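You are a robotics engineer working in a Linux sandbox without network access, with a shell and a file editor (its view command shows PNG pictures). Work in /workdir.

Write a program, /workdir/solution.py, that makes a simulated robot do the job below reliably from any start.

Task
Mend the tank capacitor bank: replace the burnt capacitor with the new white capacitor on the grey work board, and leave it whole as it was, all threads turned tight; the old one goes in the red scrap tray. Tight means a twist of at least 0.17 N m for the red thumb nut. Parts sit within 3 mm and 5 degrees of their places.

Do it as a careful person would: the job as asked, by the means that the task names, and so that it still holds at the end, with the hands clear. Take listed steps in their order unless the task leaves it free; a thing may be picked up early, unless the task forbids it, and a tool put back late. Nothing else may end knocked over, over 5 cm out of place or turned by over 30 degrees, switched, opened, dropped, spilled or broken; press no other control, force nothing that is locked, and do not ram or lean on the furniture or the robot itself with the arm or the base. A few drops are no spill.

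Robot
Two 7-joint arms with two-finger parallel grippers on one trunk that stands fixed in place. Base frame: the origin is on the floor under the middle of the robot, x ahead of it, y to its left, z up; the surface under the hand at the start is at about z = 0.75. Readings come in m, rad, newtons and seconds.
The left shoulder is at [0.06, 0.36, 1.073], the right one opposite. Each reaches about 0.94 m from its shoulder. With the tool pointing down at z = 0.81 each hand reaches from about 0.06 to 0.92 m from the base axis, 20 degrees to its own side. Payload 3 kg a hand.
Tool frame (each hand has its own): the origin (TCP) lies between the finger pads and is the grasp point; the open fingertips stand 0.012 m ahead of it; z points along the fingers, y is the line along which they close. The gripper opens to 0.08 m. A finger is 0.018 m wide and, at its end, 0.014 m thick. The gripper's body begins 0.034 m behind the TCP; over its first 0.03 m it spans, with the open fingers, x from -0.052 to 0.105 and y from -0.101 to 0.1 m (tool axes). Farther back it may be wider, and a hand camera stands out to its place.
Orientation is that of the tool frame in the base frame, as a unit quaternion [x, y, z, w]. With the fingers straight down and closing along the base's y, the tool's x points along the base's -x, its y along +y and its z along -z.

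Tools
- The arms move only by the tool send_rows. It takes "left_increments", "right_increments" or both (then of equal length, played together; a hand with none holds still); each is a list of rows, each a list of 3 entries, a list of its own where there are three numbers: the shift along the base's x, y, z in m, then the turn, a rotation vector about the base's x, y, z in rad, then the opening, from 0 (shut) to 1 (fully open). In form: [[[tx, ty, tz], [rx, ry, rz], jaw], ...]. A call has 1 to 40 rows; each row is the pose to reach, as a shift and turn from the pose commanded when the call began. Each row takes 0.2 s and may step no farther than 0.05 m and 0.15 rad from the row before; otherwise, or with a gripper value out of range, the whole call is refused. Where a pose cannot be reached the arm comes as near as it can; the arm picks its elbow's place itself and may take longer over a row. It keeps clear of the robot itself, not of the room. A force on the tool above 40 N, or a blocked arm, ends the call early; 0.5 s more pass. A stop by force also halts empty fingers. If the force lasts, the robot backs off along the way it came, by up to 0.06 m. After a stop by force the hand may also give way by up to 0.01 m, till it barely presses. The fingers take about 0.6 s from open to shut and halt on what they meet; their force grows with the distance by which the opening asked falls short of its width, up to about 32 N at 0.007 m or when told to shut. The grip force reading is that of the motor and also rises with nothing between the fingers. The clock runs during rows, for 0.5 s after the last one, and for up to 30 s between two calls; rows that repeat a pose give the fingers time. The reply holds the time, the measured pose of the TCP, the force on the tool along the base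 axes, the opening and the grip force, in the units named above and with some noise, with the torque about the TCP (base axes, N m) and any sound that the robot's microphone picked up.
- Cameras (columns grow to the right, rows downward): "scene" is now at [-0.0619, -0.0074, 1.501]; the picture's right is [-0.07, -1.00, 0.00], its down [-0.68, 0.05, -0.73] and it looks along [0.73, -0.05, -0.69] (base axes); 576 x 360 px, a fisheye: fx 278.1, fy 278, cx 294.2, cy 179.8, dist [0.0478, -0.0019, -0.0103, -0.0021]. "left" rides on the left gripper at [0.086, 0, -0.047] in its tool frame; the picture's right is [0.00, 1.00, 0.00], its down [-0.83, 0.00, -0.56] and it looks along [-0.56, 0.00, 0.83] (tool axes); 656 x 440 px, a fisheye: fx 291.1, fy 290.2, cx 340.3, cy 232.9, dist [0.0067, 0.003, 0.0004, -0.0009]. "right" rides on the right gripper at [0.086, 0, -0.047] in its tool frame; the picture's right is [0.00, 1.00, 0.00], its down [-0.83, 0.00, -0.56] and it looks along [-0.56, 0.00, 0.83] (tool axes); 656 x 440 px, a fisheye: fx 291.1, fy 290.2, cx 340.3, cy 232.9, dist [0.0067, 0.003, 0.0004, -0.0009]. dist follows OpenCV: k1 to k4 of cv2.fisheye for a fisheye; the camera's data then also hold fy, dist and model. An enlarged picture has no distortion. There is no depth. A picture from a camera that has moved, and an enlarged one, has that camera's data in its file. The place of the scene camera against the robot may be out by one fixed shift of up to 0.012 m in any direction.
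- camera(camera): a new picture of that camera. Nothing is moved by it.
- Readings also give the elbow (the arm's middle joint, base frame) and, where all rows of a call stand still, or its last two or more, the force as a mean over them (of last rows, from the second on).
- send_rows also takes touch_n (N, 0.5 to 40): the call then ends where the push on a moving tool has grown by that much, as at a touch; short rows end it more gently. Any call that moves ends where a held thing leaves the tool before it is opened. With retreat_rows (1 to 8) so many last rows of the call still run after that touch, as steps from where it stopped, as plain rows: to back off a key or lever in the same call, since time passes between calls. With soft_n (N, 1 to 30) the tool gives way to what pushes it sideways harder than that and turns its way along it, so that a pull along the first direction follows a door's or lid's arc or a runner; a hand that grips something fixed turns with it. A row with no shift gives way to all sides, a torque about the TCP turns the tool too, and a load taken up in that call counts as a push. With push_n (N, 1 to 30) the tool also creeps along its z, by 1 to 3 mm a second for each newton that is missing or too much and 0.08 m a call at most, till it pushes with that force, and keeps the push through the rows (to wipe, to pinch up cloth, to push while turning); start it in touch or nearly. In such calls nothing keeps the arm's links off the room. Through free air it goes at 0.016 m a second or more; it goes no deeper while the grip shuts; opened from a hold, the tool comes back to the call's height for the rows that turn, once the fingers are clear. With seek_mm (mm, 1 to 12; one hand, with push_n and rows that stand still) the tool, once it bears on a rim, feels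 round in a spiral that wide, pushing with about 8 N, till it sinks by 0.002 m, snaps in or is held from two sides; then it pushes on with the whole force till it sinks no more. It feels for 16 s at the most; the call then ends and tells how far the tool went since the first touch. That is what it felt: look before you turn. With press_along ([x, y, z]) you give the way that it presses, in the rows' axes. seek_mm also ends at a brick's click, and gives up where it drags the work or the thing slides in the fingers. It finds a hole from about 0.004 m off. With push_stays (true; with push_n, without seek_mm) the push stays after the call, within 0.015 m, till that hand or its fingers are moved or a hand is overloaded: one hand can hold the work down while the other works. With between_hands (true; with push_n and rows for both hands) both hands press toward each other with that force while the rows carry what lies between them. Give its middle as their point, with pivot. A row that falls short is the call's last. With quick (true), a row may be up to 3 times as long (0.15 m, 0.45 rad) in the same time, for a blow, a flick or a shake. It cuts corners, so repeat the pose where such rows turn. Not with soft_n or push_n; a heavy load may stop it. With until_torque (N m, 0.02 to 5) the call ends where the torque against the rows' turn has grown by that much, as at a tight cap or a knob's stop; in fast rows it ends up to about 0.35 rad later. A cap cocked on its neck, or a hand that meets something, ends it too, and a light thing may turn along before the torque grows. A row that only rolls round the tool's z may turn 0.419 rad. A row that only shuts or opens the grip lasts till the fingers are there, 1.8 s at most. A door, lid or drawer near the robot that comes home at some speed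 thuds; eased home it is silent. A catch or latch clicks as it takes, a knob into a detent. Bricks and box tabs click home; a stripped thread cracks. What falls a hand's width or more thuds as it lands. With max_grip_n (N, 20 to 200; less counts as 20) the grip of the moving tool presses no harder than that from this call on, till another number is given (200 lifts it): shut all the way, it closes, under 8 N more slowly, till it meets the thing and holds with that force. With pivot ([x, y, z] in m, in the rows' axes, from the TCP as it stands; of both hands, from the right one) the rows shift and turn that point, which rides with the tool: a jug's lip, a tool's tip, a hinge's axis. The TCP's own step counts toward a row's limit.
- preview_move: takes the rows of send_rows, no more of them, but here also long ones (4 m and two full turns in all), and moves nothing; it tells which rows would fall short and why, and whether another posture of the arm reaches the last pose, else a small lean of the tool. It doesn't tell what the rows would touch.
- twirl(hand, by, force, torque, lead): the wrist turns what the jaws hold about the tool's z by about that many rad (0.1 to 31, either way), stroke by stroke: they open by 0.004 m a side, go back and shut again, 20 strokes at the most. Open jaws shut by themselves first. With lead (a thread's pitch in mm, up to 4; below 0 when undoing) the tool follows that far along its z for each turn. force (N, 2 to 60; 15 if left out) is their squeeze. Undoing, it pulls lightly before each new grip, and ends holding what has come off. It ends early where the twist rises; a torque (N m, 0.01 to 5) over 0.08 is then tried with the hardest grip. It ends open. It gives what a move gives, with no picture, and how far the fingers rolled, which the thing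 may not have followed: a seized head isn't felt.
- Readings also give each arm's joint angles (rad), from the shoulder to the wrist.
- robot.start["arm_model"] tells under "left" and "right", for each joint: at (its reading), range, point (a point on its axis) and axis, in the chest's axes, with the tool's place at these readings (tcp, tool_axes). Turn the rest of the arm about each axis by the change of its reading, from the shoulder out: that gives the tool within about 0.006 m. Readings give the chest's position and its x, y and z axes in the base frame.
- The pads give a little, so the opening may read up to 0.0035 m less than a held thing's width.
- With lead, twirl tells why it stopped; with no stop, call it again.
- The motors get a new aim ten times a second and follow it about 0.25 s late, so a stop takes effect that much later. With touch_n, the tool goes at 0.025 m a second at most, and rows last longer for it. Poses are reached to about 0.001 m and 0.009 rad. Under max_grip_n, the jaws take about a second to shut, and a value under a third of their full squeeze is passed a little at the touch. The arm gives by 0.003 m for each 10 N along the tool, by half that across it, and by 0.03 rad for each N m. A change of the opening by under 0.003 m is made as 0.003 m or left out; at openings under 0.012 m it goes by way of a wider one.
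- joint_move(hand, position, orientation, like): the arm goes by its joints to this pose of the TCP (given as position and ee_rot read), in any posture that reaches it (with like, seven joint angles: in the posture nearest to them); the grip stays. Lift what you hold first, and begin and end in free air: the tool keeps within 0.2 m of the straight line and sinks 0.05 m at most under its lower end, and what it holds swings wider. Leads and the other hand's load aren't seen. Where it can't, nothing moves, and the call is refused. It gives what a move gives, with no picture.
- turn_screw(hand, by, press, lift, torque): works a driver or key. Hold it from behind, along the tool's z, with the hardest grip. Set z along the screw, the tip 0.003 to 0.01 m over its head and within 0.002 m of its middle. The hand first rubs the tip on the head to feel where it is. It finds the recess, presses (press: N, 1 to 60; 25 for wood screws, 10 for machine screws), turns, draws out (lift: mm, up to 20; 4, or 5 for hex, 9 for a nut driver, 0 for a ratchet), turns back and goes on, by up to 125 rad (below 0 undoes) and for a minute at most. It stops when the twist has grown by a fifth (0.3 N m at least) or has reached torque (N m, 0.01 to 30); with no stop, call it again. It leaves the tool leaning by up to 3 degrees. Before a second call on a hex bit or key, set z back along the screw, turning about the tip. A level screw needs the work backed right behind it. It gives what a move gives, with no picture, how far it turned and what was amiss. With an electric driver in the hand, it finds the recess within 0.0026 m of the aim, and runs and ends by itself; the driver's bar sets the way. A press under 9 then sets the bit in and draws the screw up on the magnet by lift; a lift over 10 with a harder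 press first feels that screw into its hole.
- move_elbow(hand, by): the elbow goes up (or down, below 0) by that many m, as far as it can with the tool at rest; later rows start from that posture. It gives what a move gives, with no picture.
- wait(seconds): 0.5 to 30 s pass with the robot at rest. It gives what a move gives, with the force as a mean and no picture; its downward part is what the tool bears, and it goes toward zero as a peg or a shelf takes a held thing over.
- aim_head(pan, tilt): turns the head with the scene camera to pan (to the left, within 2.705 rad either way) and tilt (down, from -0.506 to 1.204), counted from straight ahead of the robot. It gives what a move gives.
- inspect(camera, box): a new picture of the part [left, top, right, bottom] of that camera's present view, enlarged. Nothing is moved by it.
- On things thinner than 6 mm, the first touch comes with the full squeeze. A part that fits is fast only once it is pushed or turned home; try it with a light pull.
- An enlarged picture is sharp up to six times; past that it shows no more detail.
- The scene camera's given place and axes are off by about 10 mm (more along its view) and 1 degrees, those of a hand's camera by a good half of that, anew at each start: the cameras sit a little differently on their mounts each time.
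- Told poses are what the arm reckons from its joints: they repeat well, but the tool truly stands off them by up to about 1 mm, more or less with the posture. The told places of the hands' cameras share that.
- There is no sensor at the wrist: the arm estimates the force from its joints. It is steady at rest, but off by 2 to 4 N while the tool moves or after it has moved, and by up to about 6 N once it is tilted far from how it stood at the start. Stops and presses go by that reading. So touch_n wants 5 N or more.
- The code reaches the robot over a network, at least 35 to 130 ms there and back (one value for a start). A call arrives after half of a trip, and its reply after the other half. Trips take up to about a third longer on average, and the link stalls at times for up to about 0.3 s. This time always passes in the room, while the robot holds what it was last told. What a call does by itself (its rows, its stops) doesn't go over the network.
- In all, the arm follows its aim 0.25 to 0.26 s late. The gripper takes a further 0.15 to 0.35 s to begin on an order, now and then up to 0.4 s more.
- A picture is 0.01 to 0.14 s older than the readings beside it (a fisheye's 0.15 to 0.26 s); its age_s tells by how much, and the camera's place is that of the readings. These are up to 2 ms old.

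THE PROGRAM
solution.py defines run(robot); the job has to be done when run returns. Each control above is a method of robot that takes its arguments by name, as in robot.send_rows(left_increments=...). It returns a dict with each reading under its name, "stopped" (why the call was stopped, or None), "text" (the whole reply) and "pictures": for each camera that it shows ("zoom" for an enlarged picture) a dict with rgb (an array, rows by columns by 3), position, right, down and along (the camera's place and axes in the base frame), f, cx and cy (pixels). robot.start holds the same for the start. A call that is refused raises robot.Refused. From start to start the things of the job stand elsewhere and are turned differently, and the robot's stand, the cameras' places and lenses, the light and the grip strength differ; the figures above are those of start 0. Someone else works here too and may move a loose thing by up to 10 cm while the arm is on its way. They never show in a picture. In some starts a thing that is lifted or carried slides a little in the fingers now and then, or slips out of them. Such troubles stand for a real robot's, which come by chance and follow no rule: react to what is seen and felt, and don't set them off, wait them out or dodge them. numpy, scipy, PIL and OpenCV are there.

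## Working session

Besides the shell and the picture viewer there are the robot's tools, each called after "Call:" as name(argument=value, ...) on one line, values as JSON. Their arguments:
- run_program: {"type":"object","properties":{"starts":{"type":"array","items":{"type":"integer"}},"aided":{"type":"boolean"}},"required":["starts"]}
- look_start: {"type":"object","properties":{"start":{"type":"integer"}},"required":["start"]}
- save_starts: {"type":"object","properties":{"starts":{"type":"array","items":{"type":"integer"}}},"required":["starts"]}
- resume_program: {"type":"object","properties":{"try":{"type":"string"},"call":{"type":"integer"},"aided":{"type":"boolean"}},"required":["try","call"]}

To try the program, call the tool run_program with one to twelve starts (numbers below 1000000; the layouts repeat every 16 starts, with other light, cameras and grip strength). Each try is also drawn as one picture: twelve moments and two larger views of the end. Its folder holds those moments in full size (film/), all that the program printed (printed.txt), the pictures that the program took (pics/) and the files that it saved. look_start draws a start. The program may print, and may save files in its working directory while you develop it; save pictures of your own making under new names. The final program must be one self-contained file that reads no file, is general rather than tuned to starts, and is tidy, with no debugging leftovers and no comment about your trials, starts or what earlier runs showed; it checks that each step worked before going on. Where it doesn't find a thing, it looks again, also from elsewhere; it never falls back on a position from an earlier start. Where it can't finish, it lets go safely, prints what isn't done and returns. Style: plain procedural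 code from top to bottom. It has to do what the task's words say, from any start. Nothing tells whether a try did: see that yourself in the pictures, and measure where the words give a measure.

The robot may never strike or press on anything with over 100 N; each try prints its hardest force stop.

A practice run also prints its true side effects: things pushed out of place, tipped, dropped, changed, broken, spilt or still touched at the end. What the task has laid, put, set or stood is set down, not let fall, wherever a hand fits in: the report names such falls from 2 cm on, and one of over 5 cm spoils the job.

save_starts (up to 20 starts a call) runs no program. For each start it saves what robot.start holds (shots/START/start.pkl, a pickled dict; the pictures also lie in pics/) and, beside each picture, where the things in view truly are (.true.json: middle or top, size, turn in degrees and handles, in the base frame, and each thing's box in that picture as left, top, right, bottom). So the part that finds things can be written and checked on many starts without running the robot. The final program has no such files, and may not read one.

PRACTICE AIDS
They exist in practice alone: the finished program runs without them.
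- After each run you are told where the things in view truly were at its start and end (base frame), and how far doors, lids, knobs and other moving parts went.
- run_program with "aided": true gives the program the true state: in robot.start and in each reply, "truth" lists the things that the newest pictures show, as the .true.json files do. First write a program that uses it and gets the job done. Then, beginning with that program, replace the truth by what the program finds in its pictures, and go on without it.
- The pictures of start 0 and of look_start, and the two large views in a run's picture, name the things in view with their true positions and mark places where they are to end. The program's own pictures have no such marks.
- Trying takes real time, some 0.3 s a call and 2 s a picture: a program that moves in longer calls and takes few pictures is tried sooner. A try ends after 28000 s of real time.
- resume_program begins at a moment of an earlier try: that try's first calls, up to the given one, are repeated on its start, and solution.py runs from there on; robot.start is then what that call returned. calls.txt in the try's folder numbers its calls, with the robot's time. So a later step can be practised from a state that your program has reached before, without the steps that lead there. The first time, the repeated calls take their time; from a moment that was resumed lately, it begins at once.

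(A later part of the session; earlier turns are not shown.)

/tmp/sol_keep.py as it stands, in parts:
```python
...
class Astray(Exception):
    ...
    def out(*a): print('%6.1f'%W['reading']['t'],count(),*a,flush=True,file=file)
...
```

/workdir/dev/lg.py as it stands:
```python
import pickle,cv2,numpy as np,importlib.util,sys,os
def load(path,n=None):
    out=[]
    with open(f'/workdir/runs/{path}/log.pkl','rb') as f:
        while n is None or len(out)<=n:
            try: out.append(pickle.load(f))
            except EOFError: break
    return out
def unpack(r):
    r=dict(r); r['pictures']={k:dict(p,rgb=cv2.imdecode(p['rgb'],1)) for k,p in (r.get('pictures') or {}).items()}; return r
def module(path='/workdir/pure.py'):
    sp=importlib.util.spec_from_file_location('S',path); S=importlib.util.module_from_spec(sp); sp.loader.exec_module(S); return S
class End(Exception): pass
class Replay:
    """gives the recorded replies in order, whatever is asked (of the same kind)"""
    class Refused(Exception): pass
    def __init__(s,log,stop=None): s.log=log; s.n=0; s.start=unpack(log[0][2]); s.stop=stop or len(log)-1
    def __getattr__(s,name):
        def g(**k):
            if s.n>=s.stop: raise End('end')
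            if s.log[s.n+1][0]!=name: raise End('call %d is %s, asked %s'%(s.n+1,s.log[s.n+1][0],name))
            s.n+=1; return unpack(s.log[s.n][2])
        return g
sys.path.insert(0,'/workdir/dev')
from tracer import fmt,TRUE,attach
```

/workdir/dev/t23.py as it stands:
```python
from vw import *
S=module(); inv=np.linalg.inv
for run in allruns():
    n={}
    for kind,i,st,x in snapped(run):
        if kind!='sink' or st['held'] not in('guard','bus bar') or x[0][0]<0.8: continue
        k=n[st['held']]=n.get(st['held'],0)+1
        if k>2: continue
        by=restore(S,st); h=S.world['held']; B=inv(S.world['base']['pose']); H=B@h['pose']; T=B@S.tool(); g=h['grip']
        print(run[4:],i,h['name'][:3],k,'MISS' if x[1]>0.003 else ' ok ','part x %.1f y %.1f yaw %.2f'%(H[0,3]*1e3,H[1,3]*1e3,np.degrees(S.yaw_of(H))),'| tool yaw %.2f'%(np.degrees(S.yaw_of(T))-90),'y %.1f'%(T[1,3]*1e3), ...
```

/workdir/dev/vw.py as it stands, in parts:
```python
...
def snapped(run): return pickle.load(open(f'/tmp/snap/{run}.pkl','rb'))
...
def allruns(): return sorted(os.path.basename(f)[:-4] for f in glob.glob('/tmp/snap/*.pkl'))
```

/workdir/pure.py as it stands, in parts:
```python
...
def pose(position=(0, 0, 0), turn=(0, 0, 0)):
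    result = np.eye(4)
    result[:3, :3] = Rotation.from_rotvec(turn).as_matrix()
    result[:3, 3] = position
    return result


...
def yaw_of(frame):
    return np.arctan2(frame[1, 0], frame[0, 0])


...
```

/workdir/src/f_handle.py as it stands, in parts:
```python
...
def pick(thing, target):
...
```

```bash
cd /workdir/dev && ls /tmp/snap; python3 t23.py 2>&1 | grep -E '^start(16|21|22|30|34|36|24|41|43|35|17|39) ' | tail -62
```

```text
012_start13.pkl
012_start2.pkl
012_start4.pkl
012_start7.pkl
012_start9.pkl
013_start16.pkl
013_start17.pkl
013_start19.pkl
013_start21.pkl
013_start22.pkl
013_start24.pkl
013_start26.pkl
013_start27.pkl
013_start28.pkl
013_start30.pkl
013_start31.pkl
013_start33.pkl
016_start16.pkl
016_start17.pkl
016_start21.pkl
016_start22.pkl
016_start24.pkl
016_start30.pkl
016_start34.pkl
016_start35.pkl
016_start36.pkl
016_start39.pkl
016_start41.pkl
016_start43.pkl
start16 184 bus 1 MISS part x -0.4 y -0.8 yaw -0.35 | tool yaw 0.04 y -1.3 roll 0.89 pitch 0.25 | grip x 0.4 z 21.6
start16 190 bus 2 MISS part x -0.0 y -0.3 yaw 0.23 | tool yaw 2.64 y 1.8 roll 0.52 pitch 0.23 | grip x -2.2 z 23.0
start16 267 gua 1 MISS part x 0.4 y 0.2 yaw 0.25 | tool yaw 0.76 y 0.0 roll 0.60 pitch -0.24 | grip x 0.3 z 17.8
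start16 273 gua 2 MISS part x 0.1 y -0.2 yaw 0.51 | tool yaw 1.24 y -0.4 roll 0.81 pitch -0.15 | grip x 0.3 z 18.3
start21 164 bus 1 MISS part x 0.2 y -0.3 yaw -0.37 | tool yaw 1.14 y -2.7 roll -0.51 pitch 0.03 | grip x 2.4 z 20.2
start21 170 bus 2 MISS part x 0.8 y -0.8 yaw -0.40 | tool yaw 1.75 y -2.8 roll -0.93 pitch -0.15 | grip x 2.1 z 20.4
start21 267 gua 1 MISS part x -0.2 y -0.3 yaw -0.49 | tool yaw -0.49 y -0.1 roll -0.38 pitch -0.28 | grip x -0.1 z 18.0
start21 273 gua 2 MISS part x -0.6 y -0.8 yaw -0.25 | tool yaw -0.25 y -0.5 roll -0.51 pitch -0.58 | grip x -0.1 z 18.0
start22 159 bus 1  ok  part x 0.1 y -0.6 yaw 0.08 | tool yaw 0.12 y -1.2 roll -0.35 pitch -0.65 | grip x 0.8 z 20.1
start22 199 gua 1 MISS part x 0.2 y -0.1 yaw -0.57 | tool yaw -0.49 y -1.9 roll -0.30 pitch 0.12 | grip x 1.7 z 18.7
start22 205 gua 2 MISS part x 0.0 y -0.2 yaw -0.18 | tool yaw -1.02 y -0.9 roll -0.51 pitch 0.04 | grip x 0.7 z 19.0
start24 192 bus 1  ok  part x 0.5 y -0.6 yaw 0.08 | tool yaw 0.01 y -2.0 roll 0.17 pitch 0.19 | grip x 1.2 z 21.6
start16 160 bus 1 MISS part x 0.1 y -0.2 yaw -0.03 | tool yaw -0.03 y 1.5 roll 0.26 pitch -0.02 | grip x -1.7 z 22.4
start16 166 bus 2 MISS part x -0.5 y -0.6 yaw -0.07 | tool yaw -0.08 y -0.1 roll 0.28 pitch -0.38 | grip x -0.4 z 21.2
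start16 301 gua 1  ok  part x -0.7 y -0.3 yaw -0.14 | tool yaw -0.14 y -0.5 roll -0.13 pitch 0.32 | grip x 0.1 z 17.3
start17 205 bus 1  ok  part x 0.2 y -0.5 yaw 0.03 | tool yaw 0.03 y -1.5 roll -0.02 pitch -0.26 | grip x 1.1 z 21.2
start17 249 gua 1  ok  part x 0.4 y -0.4 yaw -0.07 | tool yaw -0.06 y -1.7 roll -0.11 pitch -0.04 | grip x 1.2 z 17.5
start21 164 bus 1  ok  part x 0.5 y -0.7 yaw -0.07 | tool yaw -0.07 y -1.7 roll -0.04 pitch 0.11 | grip x 0.9 z 20.4
start21 209 gua 1 MISS part x -0.2 y -0.6 yaw -0.24 | tool yaw -0.24 y -0.8 roll 0.06 pitch 0.15 | grip x 0.1 z 17.5
start21 220 gua 2 MISS part x 0.6 y -0.1 yaw -0.22 | tool yaw -0.22 y -0.3 roll 0.21 pitch 0.09 | grip x 0.1 z 17.5
start22 170 bus 1 MISS part x -0.2 y -0.5 yaw -0.40 | tool yaw -0.40 y -0.3 roll -0.04 pitch 0.11 | grip x -0.2 z 21.7
start22 181 bus 2 MISS part x 0.9 y -0.6 yaw -0.00 | tool yaw -0.00 y -0.7 roll 0.51 pitch -0.04 | grip x 0.1 z 21.1
start22 260 gua 1  ok  part x -0.1 y -0.8 yaw 0.05 | tool yaw 0.05 y -2.2 roll 0.06 pitch 0.15 | grip x 1.3 z 17.5
start24 166 bus 1  ok  part x 0.2 y -0.0 yaw 0.17 | tool yaw 0.17 y -1.4 roll 0.06 pitch 0.15 | grip x 1.3 z 23.2
start24 215 gua 1  ok  part x -0.2 y -1.3 yaw 0.08 | tool yaw 0.08 y -2.4 roll -0.02 pitch -0.26 | grip x 1.2 z 21.2
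start30 172 bus 1  ok  part x 0.2 y -0.7 yaw -0.19 | tool yaw -0.19 y -1.9 roll 0.08 pitch 0.40 | grip x 1.1 z 21.0
start30 214 gua 1 MISS part x 0.2 y -0.0 yaw -0.30 | tool yaw -0.30 y 0.1 roll 0.00 pitch -0.00 | grip x -0.1 z 17.3
start30 223 gua 2  ok  part x 0.2 y -0.6 yaw -0.02 | tool yaw -0.02 y -1.4 roll 0.03 pitch -0.36 | grip x 0.9 z 16.8
start34 163 bus 1  ok  part x 0.4 y -0.8 yaw -0.05 | tool yaw -0.05 y -1.3 roll 0.27 pitch 0.24 | grip x 0.5 z 20.6
start34 210 gua 1 MISS part x -1.2 y -0.5 yaw -0.15 | tool yaw -0.15 y -1.2 roll -0.15 pitch 0.06 | grip x 0.7 z 17.8
start34 221 gua 2 MISS part x 0.3 y 0.0 yaw 0.20 | tool yaw 0.20 y -0.3 roll 0.45 pitch -0.19 | grip x 0.4 z 17.7
start35 166 bus 1  ok  part x 0.5 y -0.8 yaw -0.16 | tool yaw -0.16 y -1.0 roll 0.14 pitch 0.56 | grip x -0.0 z 21.2
start35 210 gua 1  ok  part x 0.1 y -1.5 yaw 0.14 | tool yaw 0.14 y -2.6 roll -0.12 pitch 0.57 | grip x 1.0 z 17.2
start36 170 bus 1 MISS part x -0.3 y -1.2 yaw -0.01 | tool yaw -0.01 y -0.0 roll -0.23 pitch -0.34 | grip x -1.0 z 22.6
start36 181 bus 2 MISS part x -0.6 y -0.7 yaw 0.71 | tool yaw 0.71 y 1.3 roll -0.38 pitch -0.28 | grip x -1.9 z 22.9
start36 240 gua 1  ok  part x 0.4 y -0.4 yaw 0.07 | tool yaw 0.07 y -0.8 roll 0.06 pitch 0.15 | grip x 0.4 z 17.3
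start39 187 bus 1  ok  part x 0.1 y -1.0 yaw -0.06 | tool yaw -0.06 y -0.2 roll 0.04 pitch -0.11 | grip x -0.7 z 21.9
start41 178 bus 1  ok  part x -0.8 y -0.8 yaw -0.02 | tool yaw -0.02 y -1.5 roll 0.41 pitch -0.08 | grip x 0.7 z 20.9
start41 222 gua 1  ok  part x 0.6 y -0.7 yaw -0.07 | tool yaw -0.08 y -1.3 roll 0.18 pitch -0.42 | grip x 0.7 z 17.1
start43 161 bus 1  ok  part x 0.2 y 0.4 yaw -0.03 | tool yaw -0.03 y -0.8 roll -0.03 pitch 0.36 | grip x 1.0 z 20.2
start43 206 gua 1  ok  part x -0.1 y 0.0 yaw 0.23 | tool yaw 0.23 y -0.9 roll -0.00 pitch -0.00 | grip x 0.9 z 17.4
```

```bash
cd /workdir/dev && cat > t41.py <<'EOF'
from vw import *
from scipy.spatial.transform import Rotation as Rot
S=module(); inv=np.linalg.inv
def T_(r): return S.pose(r['left_position'],Rot.from_quat(r['left_ee_rot']).as_rotvec())
import re
for run in allruns():
    if not run.startswith(('016','013')): continue
    L=load(run); ev=snapped(run)
    for nm in ('bus bar','guard'):
        dr=None; grip=None; prevheld=None; lastst=None; out=[]
        for k,(kind,i,st,x) in enumerate(ev):
            by={t['name']:t for t in st['things']}; B=by['bank']['pose']
            if kind=='sink':
                nxt=ev[k+1][2]['held'] if k+1<len(ev) else None
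                if st['held'] is None and nxt==nm and ev[k+1][0]=='pic':
                    T=T_(L[i+1][2]); 
                    if dr is None or by[nm]['place']=='loose' or isinstance(by[nm]['place'],tuple): dr=by[nm]['pose']
                    g=inv(T)@dr; gv=inv(T)@by[nm]['pose']
                    out.append('pick(%s dr x%.1f z%.1f| vis x%.1f z%.1f)'%(by[nm]['place'] if isinstance(by[nm]['place'],str) else 'seat',g[0,3]*1e3,g[2,3]*1e3,gv[0,3]*1e3,gv[2,3]*1e3))
                    grip={t['name']:t for t in ev[k+1][2]['things']}[nm]['grip'].copy(); grip[0,3]=g[0,3]; grip[2,3]=g[2,3]
                elif st['held']==nm:
                    T=T_(st['reading']); dr=T@grip
                    if x[0][0]>0.8:
                        H=inv(B)@T_(x[2]['reading'])@grip; Hv=inv(B)@T_(x[2]['reading'])@by[nm]['grip']; yw=S.yaw_of(H)
                        out.append('\n      %d %s gap %.1f  dr x%.1f y%.1f  vis y%.1f yaw*84 %.1f  gz %.1f'%(i,'MISS' if x[1]>0.003 else ' ok ',x[1]*1e3,H[0,3]*1e3,H[1,3]*1e3,Hv[1,3]*1e3,yw*84,by[nm]['grip'][2,3]*1e3))
                    else: out.append('park gap %.1f'%(x[1]*1e3))
        print(run,nm,*out)
EOF
python3 t41.py 2>&1 | grep -A200 '^016_start16 bus'
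```

```text
016_start16 bus bar pick(seat dr x0.2 z21.1| vis x0.2 z21.1) park gap -0.3 pick(parked dr x1.0 z20.7| vis x-0.4 z20.8) 
      160 MISS gap 37.3  dr x-0.1 y2.6  vis y-0.1 yaw*84 -0.0  gz 22.4 
      166 MISS gap 13.9  dr x-0.3 y1.2  vis y-0.2 yaw*84 0.0  gz 21.2 
      177 MISS gap 36.1  dr x-0.3 y5.6  vis y1.0 yaw*84 -0.1  gz 22.8 
      188 MISS gap 35.4  dr x0.6 y5.7  vis y-0.9 yaw*84 -0.1  gz 23.1 
      196 MISS gap 36.0  dr x1.2 y5.1  vis y-0.1 yaw*84 -0.1  gz 22.4 
      207 MISS gap 35.8  dr x-1.2 y5.4  vis y-0.4 yaw*84 -0.1  gz 22.6 park gap -4.4 pick(parked dr x4.3 z18.2| vis x0.4 z20.9) 
      228 MISS gap 37.9  dr x0.5 y3.0  vis y0.1 yaw*84 -0.0  gz 18.1 park gap -0.2 pick(parked dr x1.0 z21.9| vis x-0.2 z20.5) 
      253  ok  gap -0.4  dr x-0.2 y0.3  vis y0.0 yaw*84 -0.1  gz 20.4
016_start16 guard pick(seat dr x-0.4 z17.3| vis x-0.4 z17.3) park gap 0.1 pick(parked dr x0.5 z17.4| vis x-0.5 z17.4) 
      301  ok  gap -0.1  dr x-0.5 y0.5  vis y0.1 yaw*84 -0.1  gz 17.3
016_start17 bus bar pick(seat dr x0.1 z20.1| vis x0.1 z20.1) park gap 0.2 pick(parked dr x-0.2 z21.3| vis x0.0 z20.9) 
      205  ok  gap -0.1  dr x0.0 y-0.8  vis y0.4 yaw*84 0.0  gz 21.2
016_start17 guard pick(seat dr x0.2 z17.2| vis x0.2 z17.2) park gap 0.2 pick(parked dr x0.6 z17.0| vis x0.2 z16.7) 
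      249  ok  gap -0.4  dr x-0.1 y-0.4  vis y0.3 yaw*84 -0.1  gz 17.5
016_start21 bus bar pick(seat dr x-0.3 z21.3| vis x-0.3 z21.3) park gap -0.2 pick(parked dr x0.9 z20.7| vis x0.1 z20.9) 
      164  ok  gap -0.1  dr x0.0 y0.0  vis y0.1 yaw*84 -0.1  gz 20.4
016_start21 guard pick(seat dr x-0.1 z16.9| vis x-0.1 z16.9) park gap -0.1 pick(parked dr x2.2 z17.8| vis x0.1 z17.5) 
      209 MISS gap 18.2  dr x-0.2 y2.5  vis y0.4 yaw*84 -0.4  gz 17.5 
      220 MISS gap 18.0  dr x0.2 y2.9  vis y0.8 yaw*84 -0.3  gz 17.5 
      229 MISS gap 17.9  dr x0.3 y3.1  vis y1.0 yaw*84 0.1  gz 17.5 
      239  ok  gap -0.7  dr x0.0 y0.7  vis y-1.4 yaw*84 -0.5  gz 17.5
016_start22 bus bar pick(seat dr x0.2 z21.1| vis x0.2 z21.1) park gap -0.3 pick(parked dr x1.7 z20.7| vis x-0.2 z21.0) 
      170 MISS gap 37.4  dr x-0.1 y2.2  vis y0.3 yaw*84 -0.1  gz 21.7 
      181 MISS gap 17.7  dr x0.2 y2.4  vis y0.9 yaw*84 -0.4  gz 21.1 
      192 MISS gap 32.3  dr x-0.2 y2.4  vis y1.2 yaw*84 -0.3  gz 19.8 
      203 MISS gap 32.6  dr x0.1 y2.7  vis y-1.0 yaw*84 0.5  gz 20.2 
      209 MISS gap 36.8  dr x1.4 y3.9  vis y-0.0 yaw*84 0.2  gz 20.3 
      216  ok  gap 1.5  dr x-1.0 y1.1  vis y0.1 yaw*84 0.1  gz 17.9
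016_start22 guard pick(seat dr x0.1 z17.4| vis x0.1 z17.4) park gap 0.2 pick(parked dr x1.2 z17.5| vis x-0.1 z17.6) 
      260  ok  gap 0.3  dr x-0.4 y-0.1  vis y0.1 yaw*84 0.1  gz 17.5
016_start24 bus bar pick(seat dr x0.1 z20.4| vis x0.1 z20.4) park gap -0.3 pick(parked dr x0.8 z21.5| vis x-0.0 z21.7) 
      166  ok  gap -0.1  dr x0.2 y-0.6  vis y-0.0 yaw*84 0.2  gz 23.2
016_start24 guard pick(seat dr x0.0 z17.2| vis x0.0 z17.2) park gap -0.6 pick(parked dr x1.9 z16.6| vis x0.2 z17.2) 
      215  ok  gap -0.3  dr x-0.7 y-0.1  vis y-0.9 yaw*84 0.1  gz 21.2
016_start30 bus bar pick(seat dr x-0.1 z20.4| vis x-0.1 z20.4) park gap -0.4 pick(parked dr x-0.6 z20.4| vis x0.3 z20.9) 
      172  ok  gap -1.7  dr x-0.1 y-1.3  vis y0.4 yaw*84 0.0  gz 21.0
016_start30 guard pick(seat dr x-0.0 z17.4| vis x-0.0 z17.4) park gap -0.5 pick(parked dr x1.5 z16.9| vis x-0.1 z17.3) 
      214 MISS gap 17.8  dr x0.2 y1.9  vis y0.3 yaw*84 -0.1  gz 17.3 
      223  ok  gap -0.1  dr x0.3 y0.4  vis y-0.2 yaw*84 -0.0  gz 16.8
016_start34 bus bar pick(seat dr x0.5 z21.3| vis x0.5 z21.3) park gap 0.0 pick(parked dr x1.2 z21.1| vis x-0.3 z20.9) 
      163  ok  gap 0.2  dr x-0.1 y0.6  vis y-0.1 yaw*84 -0.1  gz 20.6
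016_start34 guard pick(seat dr x0.1 z17.8| vis x0.1 z17.8) park gap -0.2 pick(parked dr x0.5 z18.0| vis x0.2 z18.0) 
      210 MISS gap 17.0  dr x-0.4 y0.2  vis y0.4 yaw*84 0.1  gz 17.8 
      221 MISS gap 18.3  dr x-0.1 y0.9  vis y0.8 yaw*84 0.4  gz 17.7 
      232 MISS gap 16.0  dr x-0.5 y1.3  vis y0.9 yaw*84 -0.3  gz 18.0 
      243  ok  gap -0.4  dr x0.9 y-0.9  vis y-0.9 yaw*84 0.4  gz 17.6
016_start35 bus bar pick(seat dr x-0.2 z21.3| vis x-0.2 z21.3) park gap -0.1 pick(parked dr x0.6 z21.4| vis x-0.8 z21.3) 
      166  ok  gap 0.0  dr x0.3 y0.6  vis y-0.1 yaw*84 -0.2  gz 21.2
016_start35 guard pick(seat dr x0.3 z17.7| vis x0.3 z17.7) park gap -0.1 pick(parked dr x2.2 z17.3| vis x0.0 z17.4) 
      210  ok  gap -0.2  dr x-0.2 y0.6  vis y-0.7 yaw*84 -0.0  gz 17.2
016_start36 bus bar pick(seat dr x0.5 z21.1| vis x0.5 z21.1) park gap -0.1 pick(parked dr x2.0 z20.9| vis x0.2 z20.7) 
      170 MISS gap 36.9  dr x-0.3 y3.1  vis y0.1 yaw*84 -0.0  gz 22.6 
      181 MISS gap 36.2  dr x0.0 y3.2  vis y-0.7 yaw*84 0.6  gz 22.9 
      187 MISS gap 35.6  dr x-0.1 y6.3  vis y1.0 yaw*84 -0.1  gz 23.1 
      192  ok  gap -1.3  dr x-0.1 y2.0  vis y-0.8 yaw*84 0.1  gz 20.5
016_start36 guard pick(seat dr x-0.2 z17.4| vis x-0.2 z17.4) park gap -0.7 pick(parked dr x1.2 z17.4| vis x0.0 z17.8) 
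      240  ok  gap -0.3  dr x-0.2 y1.0  vis y0.2 yaw*84 -0.0  gz 17.3
016_start39 bus bar pick(seat dr x-0.1 z20.3| vis x-0.1 z20.3) park gap 0.3 pick(parked dr x0.8 z21.4| vis x-0.3 z21.3) 
      187  ok  gap -0.6  dr x-0.2 y1.6  vis y0.0 yaw*84 0.1  gz 21.9
016_start39 guard pick(seat dr x-0.2 z17.6| vis x-0.2 z17.6) park gap -0.0
016_start41 bus bar pick(seat dr x-0.2 z20.9| vis x-0.2 z20.9) park gap 0.0 pick(parked dr x0.4 z21.0| vis x-0.3 z20.9) 
      178  ok  gap 0.1  dr x-0.6 y-0.8  vis y-0.5 yaw*84 -0.0  gz 20.9
016_start41 guard pick(seat dr x-0.1 z17.1| vis x-0.1 z17.1) park gap -0.1 pick(parked dr x1.3 z16.5| vis x-0.2 z16.8) 
      222  ok  gap -0.3  dr x0.3 y-0.0  vis y-0.7 yaw*84 0.3  gz 17.1
016_start43 bus bar pick(seat dr x-0.4 z21.2| vis x-0.4 z21.2) park gap -0.5 pick(parked dr x1.3 z20.2| vis x0.1 z20.6) 
      161  ok  gap 0.0  dr x0.3 y0.5  vis y0.2 yaw*84 -0.0  gz 20.2
016_start43 guard pick(seat dr x-0.1 z17.6| vis x-0.1 z17.6) park gap -0.0 pick(parked dr x2.1 z17.5| vis x0.1 z17.4) 
      206  ok  gap -0.0  dr x0.1 y1.9  vis y0.7 yaw*84 0.3  gz 17.4
```

```bash
cd /workdir/dev && cat t38.py; python3 t38.py 2>&1 | tail -50; ls ../runs/016_start17; cat ../runs/016_start17/printed.txt
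```

```text
from lg import *
import glob,re
for run in sorted(glob.glob('/workdir/runs/01[36]_*')):
    run=os.path.basename(run); tr=open(f'/workdir/runs/{run}/trace.txt').read()
    m=re.search(r' (\d+) > tighten',tr)
    if not m: continue
    L=load(run); o=[]
    for i in range(int(m[1]),len(L)):
        n,k,r=L[i]
        if n=='camera':
            T=r['truth']; T=T['things'] if isinstance(T,dict) else T
            b=[t for t in T if t['name']=='capacitor bank base']; ns=sorted([t for t in T if t['name']=='red thumb nut'],key=lambda t:-t['centre'][0])
            s='[%s]'%' '.join('%s%d'%('F' if t['centre'][0]>0.76 else 'N',(t['yaw']-b[0]['yaw'])%360) for t in ns) if b else '[]'
            if not o or o[-1]!=s: o.append(s)
        elif n=='twirl': o.append('tw%.1f%s'%(float(re.search(r'rolled: (\S+)',r['text'])[1]),'!' if r['stopped'] else ''))
        elif n=='send_rows' and k['left_increments'][-1][1][2]<-5 and k['left_increments'][-1][2]==0: o.append('S%.2f'%r['left_wrist_torque'][2])
    print(run[4:],*o)
start16 [F176 N129] S-0.04 tw0.6! S0.08 tw0.0! [F142 N129] S0.34 tw0.0! [F143 N192] S0.25 tw0.0! [F142 N192] S0.12 tw0.0!
start19 [F177 N76] S0.14 tw1.5 S0.09 tw0.0! [F105 N77] S0.19 tw1.5 S0.22 tw0.0! [F105 N190] S-0.17 tw0.0! [F106 N190] S0.19 tw0.0!
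start21 [F170 N89] S0.17 tw1.5 S0.07 tw0.0! [F103 N88] S0.19 tw1.5 S0.25 tw0.0! [F103 N201] S0.21 tw0.0! [F103 N201] S0.50 tw0.0!
start22 [F177 N138] S0.13 tw0.7! S0.27 tw0.0! [F143 N139] S0.37 tw0.0! [F143 N201] S0.34 tw0.0! [F142 N201] S0.43 tw0.0!
start26 [F175 N109] S-0.11 tw0.8! S0.25 tw0.0! [F141 N109] S0.29 tw0.0! [F142 N168] S0.49 tw0.0! [F141 N168] S0.37 tw0.0!
start27 [F123 N79] S-0.07 tw1.5 S0.27 tw0.0! [F53 N81] S-0.03 tw1.5 S0.18 tw0.0! [F53 N187] S0.20 tw0.0! [F53 N188] S0.10 tw0.0!
start28 [F170 N142] S-0.12 tw0.5! S0.12 tw0.0! [F135 N142] S0.31 tw0.0! [F135 N203] S0.21 tw0.0! [F134 N203] S0.47 tw0.0!
start31 [F171 N142] S0.08 tw0.5! S0.12 tw0.0! [F139 N142] S0.48 tw0.0! [F139 N203] S0.25 tw0.0! [F139 N203] S0.52 tw0.0!
start16 [F178 N127] S-0.08 tw0.7! S0.16 tw0.0! [F143 N127] S0.40 tw0.0! [F142 N190] S0.35 tw0.0! [F143 N190] S0.02 tw0.0!
start17 [F176 N75] S0.07 tw1.5 S-0.05
start21 [F175 N129] S0.02 tw0.8! S0.30 tw0.0! [F141 N129] S0.31 tw0.1! [F141 N187] S0.16 tw0.0! [F140 N187] S0.11 tw0.0!
start22 [F177 N76] S0.06 tw0.7! S0.38 tw0.0! [F144 N76] S0.49 tw0.0! [F144 N135] S0.54 tw0.0! [F144 N135] S0.58 tw0.0!
start24 [F160 N89] S-0.04 tw1.5 S0.13 tw0.0! [F82 N89] S0.01 tw1.5 S0.28 tw0.0! [F82 N208] S0.24 tw0.0! [F82 N208] S0.35 tw0.0!
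start30 [F171 N90] S0.05 tw1.5 S0.36 tw0.0! [F91 N91] S0.09 tw1.0! S0.37 tw0.0! [F91 N200] S0.20 tw0.0! [F91 N200] S0.36 tw0.0!
start34 [F173 N125] S0.07 tw0.7! S0.24 tw0.0! [F143 N126] S0.07 tw0.0! [F143 N188] S0.24 tw0.0! [F142 N188] S0.09 tw0.0!
start35 [F199 N188] S0.20 tw0.5! S0.20 tw0.0! [F173 N189] S0.23 tw0.0! [F173 N249] S0.33 tw0.0! [F173 N249] S0.02 tw0.0!
start36 [F177 N104] S-0.05 tw0.8! S0.23 tw0.0! [F143 N104] S0.61 tw0.0! [F143 N162] S0.29 tw0.0! [F143 N163] S0.44 tw0.0!
start41 [F177 N24] S0.05 tw1.1! S0.17 tw0.0! [F102 N28] S0.15 tw1.5 S0.51 tw0.0! [F101 N133] S0.26 tw0.0! [F102 N134] S0.30 tw0.0!
start43 [F177 N142] S0.02 tw0.8! S0.50 tw0.0! [F143 N141] S0.47 tw0.4! S0.37 tw0.0! [F143 N205] S0.35 tw0.0! [F143 N206] S0.45 tw0.4! S0.27 tw0.0!
calls.txt
film
film.png
log.pkl
pics
printed.txt
solution.py
trace.txt
Looking for the guard again: it slipped out of the fingers.
Stopped: the fingers did not close on it. Not done: tightening the nuts.
t 615.0 cpu 18
```

```bash
cd /workdir/dev && cat > t42.py <<'EOF'
from lg import *
import re
for run in sys.argv[1:]:
    L=load(run); print(run)
    for i,(n,k,r) in enumerate(L):
        if n=='twirl':
            t=[l for l in r['text'].split('\n') if not re.match(r'(left_|right_|chest|head|t:|truth)',l)]
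            print(i,'dt %.1f'%(r['t']-L[i-1][2]['t']),r['left_wrist_torque'],' | '.join(t)[:400])
EOF
python3 t42.py 016_start30 016_start43 016_start17; grep -n -i twirl ../runs/00*/printed.txt | head; ls ../runs | head -40
```

```text
016_start30
303 dt 8.4 [0.09, 0.0, 0.13] fingers rolled: 1.501 | strokes: 2
307 dt 13.2 [-0.1, -0.04, 0.12] fingers rolled: 0.0 | strokes: 2 | stopped: the twist at the wrist rose to the torque asked for
315 dt 19.0 [0.0, 0.16, 0.05] fingers rolled: 1.047 | strokes: 2 | stopped: the twist at the wrist rose to the torque asked for
319 dt 12.6 [0.0, -0.14, 0.02] fingers rolled: 0.017 | strokes: 2 | stopped: the twist at the wrist rose to the torque asked for
328 dt 12.6 [-0.1, -0.06, -0.01] fingers rolled: 0.0 | strokes: 2 | stopped: the twist at the wrist rose to the torque asked for
336 dt 12.7 [0.08, -0.08, 0.08] fingers rolled: 0.017 | strokes: 2 | stopped: the twist at the wrist rose to the torque asked for
016_start43
283 dt 16.0 [0.02, 0.17, 0.1] fingers rolled: 0.82 | strokes: 2 | stopped: the twist at the wrist rose to the torque asked for
287 dt 12.6 [0.0, 0.04, 0.01] fingers rolled: 0.0 | strokes: 2 | stopped: the twist at the wrist rose to the torque asked for
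295 dt 14.1 [0.0, 0.06, -0.08] fingers rolled: 0.367 | strokes: 2 | stopped: the twist at the wrist rose to the torque asked for
299 dt 12.6 [0.04, 0.06, 0.07] fingers rolled: 0.017 | strokes: 2 | stopped: the twist at the wrist rose to the torque asked for
308 dt 12.6 [0.03, 0.13, 0.05] fingers rolled: 0.017 | strokes: 2 | stopped: the twist at the wrist rose to the torque asked for
316 dt 14.8 [0.0, 0.02, 0.08] fingers rolled: 0.401 | strokes: 2 | stopped: the twist at the wrist rose to the torque asked for
320 dt 12.6 [0.06, 0.07, 0.01] fingers rolled: 0.0 | strokes: 2 | stopped: the twist at the wrist rose to the torque asked for
016_start17
327 dt 7.8 [0.14, -0.07, -0.03] fingers rolled: 1.501 | strokes: 2
../runs/003_start3/printed.txt:11:twirl {'by': -3.0, 'lead': -1.0, 'force': 25, 'torque': 0.5}
../runs/003_start3/printed.txt:16:twirl {'by': -3.0, 'lead': -1.0, 'force': 25, 'torque': 0.5}
../runs/003_start3/printed.txt:21:twirl {'by': -3.0, 'lead': -1.0, 'force': 25, 'torque': 0.5}
../runs/003_start3/printed.txt:26:twirl {'by': -3.0, 'lead': -1.0, 'force': 25, 'torque': 0.5}
002_start3
003_start3
004_start2
004_start3
005_start0
005_start1
005_start12
005_start14
005_start4
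005_start5
005_start7
005_start9
006_start13
006_start2
006_start3
006_start5
006_start6
006_start7
006_start8
006_start9
007_start13
007_start2
007_start3
007_start5
007_start6
007_start7
007_start8
007_start9
008_start0
008_start1
008_start2
008_start3
008_start4
008_start5
008_start6
008_start7
009_start0
009_start3
009_start5
009_start6
```

```bash
cd /workdir/dev && cat t40.py; python3 t40.py 2>&1 | tail -20; grep -l -i slip ../runs/*/printed.txt; grep -h -i -E "left the|slid" ../runs/0[01]*/printed.txt | sort | uniq -c | head
```

```text
from lg import *
import glob,re
inv=np.linalg.inv
for run in sorted(glob.glob('/workdir/runs/01[2-9]_*')+glob.glob('/workdir/runs/02*_*')):
    run=os.path.basename(run)
    if not os.path.exists(f'/workdir/runs/{run}/log.pkl') or 'slipped' not in open(f'/workdir/runs/{run}/printed.txt').read(): continue
    L=load(run); tr=open(f'/workdir/runs/{run}/trace.txt').read()
    for m in re.finditer(r' (\d+) > find (.*)',tr):
        c=int(m[1]); i=max(j for j in range(c) if L[j][2].get('stopped') and 'left the tool' in L[j][2]['stopped'])
        r=L[i][2]; P=(inv(TRUE)@np.r_[r['left_position'],1])[:3]*1e3; P0=(inv(TRUE)@np.r_[L[i-1][2].get('left_position',[0,0,0]),1])[:3]*1e3
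        print(run,m[2],i,'from',P0.round(),'at',P.round(),r['stopped'][:22],'of',len(L[i][1]['left_increments']),re.findall('sound.*',r['text']))
        key={'guard':'guard','nut':'nut','sleeve':'sleeve','bus':'bus bar','new':'white cap','burnt':'burnt'}[m[2].split()[0]]
        for j in range(c,c+6):
            if L[j][0]=='camera':
                T=L[j][2]['truth']; T=T['things'] if isinstance(T,dict) else T
                print('    ',[((inv(TRUE)@np.r_[t['centre'],1])[:3]*1e3).round().tolist()+[t['yaw']+135,t.get('tilt')] for t in T if key in t['name']]); break
013_start16 guard 76 from [  2.  -1. 122.] at [  0. 159. 125.] stopped in row 9 (left of 13 []
     [[1.0, 141.0, 3.0, 1.0, 0]]
013_start24 sleeve 2 102 from [ 84.   2. 123.] at [-48.  78.  33.] stopped in row 12 (lef of 13 []
     [[-48.0, 78.0, 9.0, 42.0, 0], [-0.0, 77.0, 9.0, -5.0, 0]]
013_start24 bus bar 173 from [  2. 121.  20.] at [  1. 121.  93.] stopped in row 3 (left of 11 []
     [[2.0, 117.0, 2.0, 1.0, 0]]
016_start17 guard 76 from [ 1. -2. 98.] at [  1.  -2. 123.] stopped in row 5 (left of 5 []
     [[0.0, -1.0, 90.0, 0.0, 0]]
016_start39 nut 1 36 from [ 87.  67. 127.] at [113.  78. 126.] stopped in row 4 (left of 9 []
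     [[84.0, -0.0, 91.0, 0.0, 0], [103.0, 73.0, 6.0, 232.0, 0]]
016_start39 guard 228 from [ -0. 156.  16.] at [ -0.  74. 131.] stopped in row 8 (left of 12 []
     [[-6.0, 128.0, 5.0, 9.0, 124]]
../runs/013_start16/printed.txt
../runs/013_start24/printed.txt
../runs/016_start17/printed.txt
../runs/016_start39/printed.txt
```

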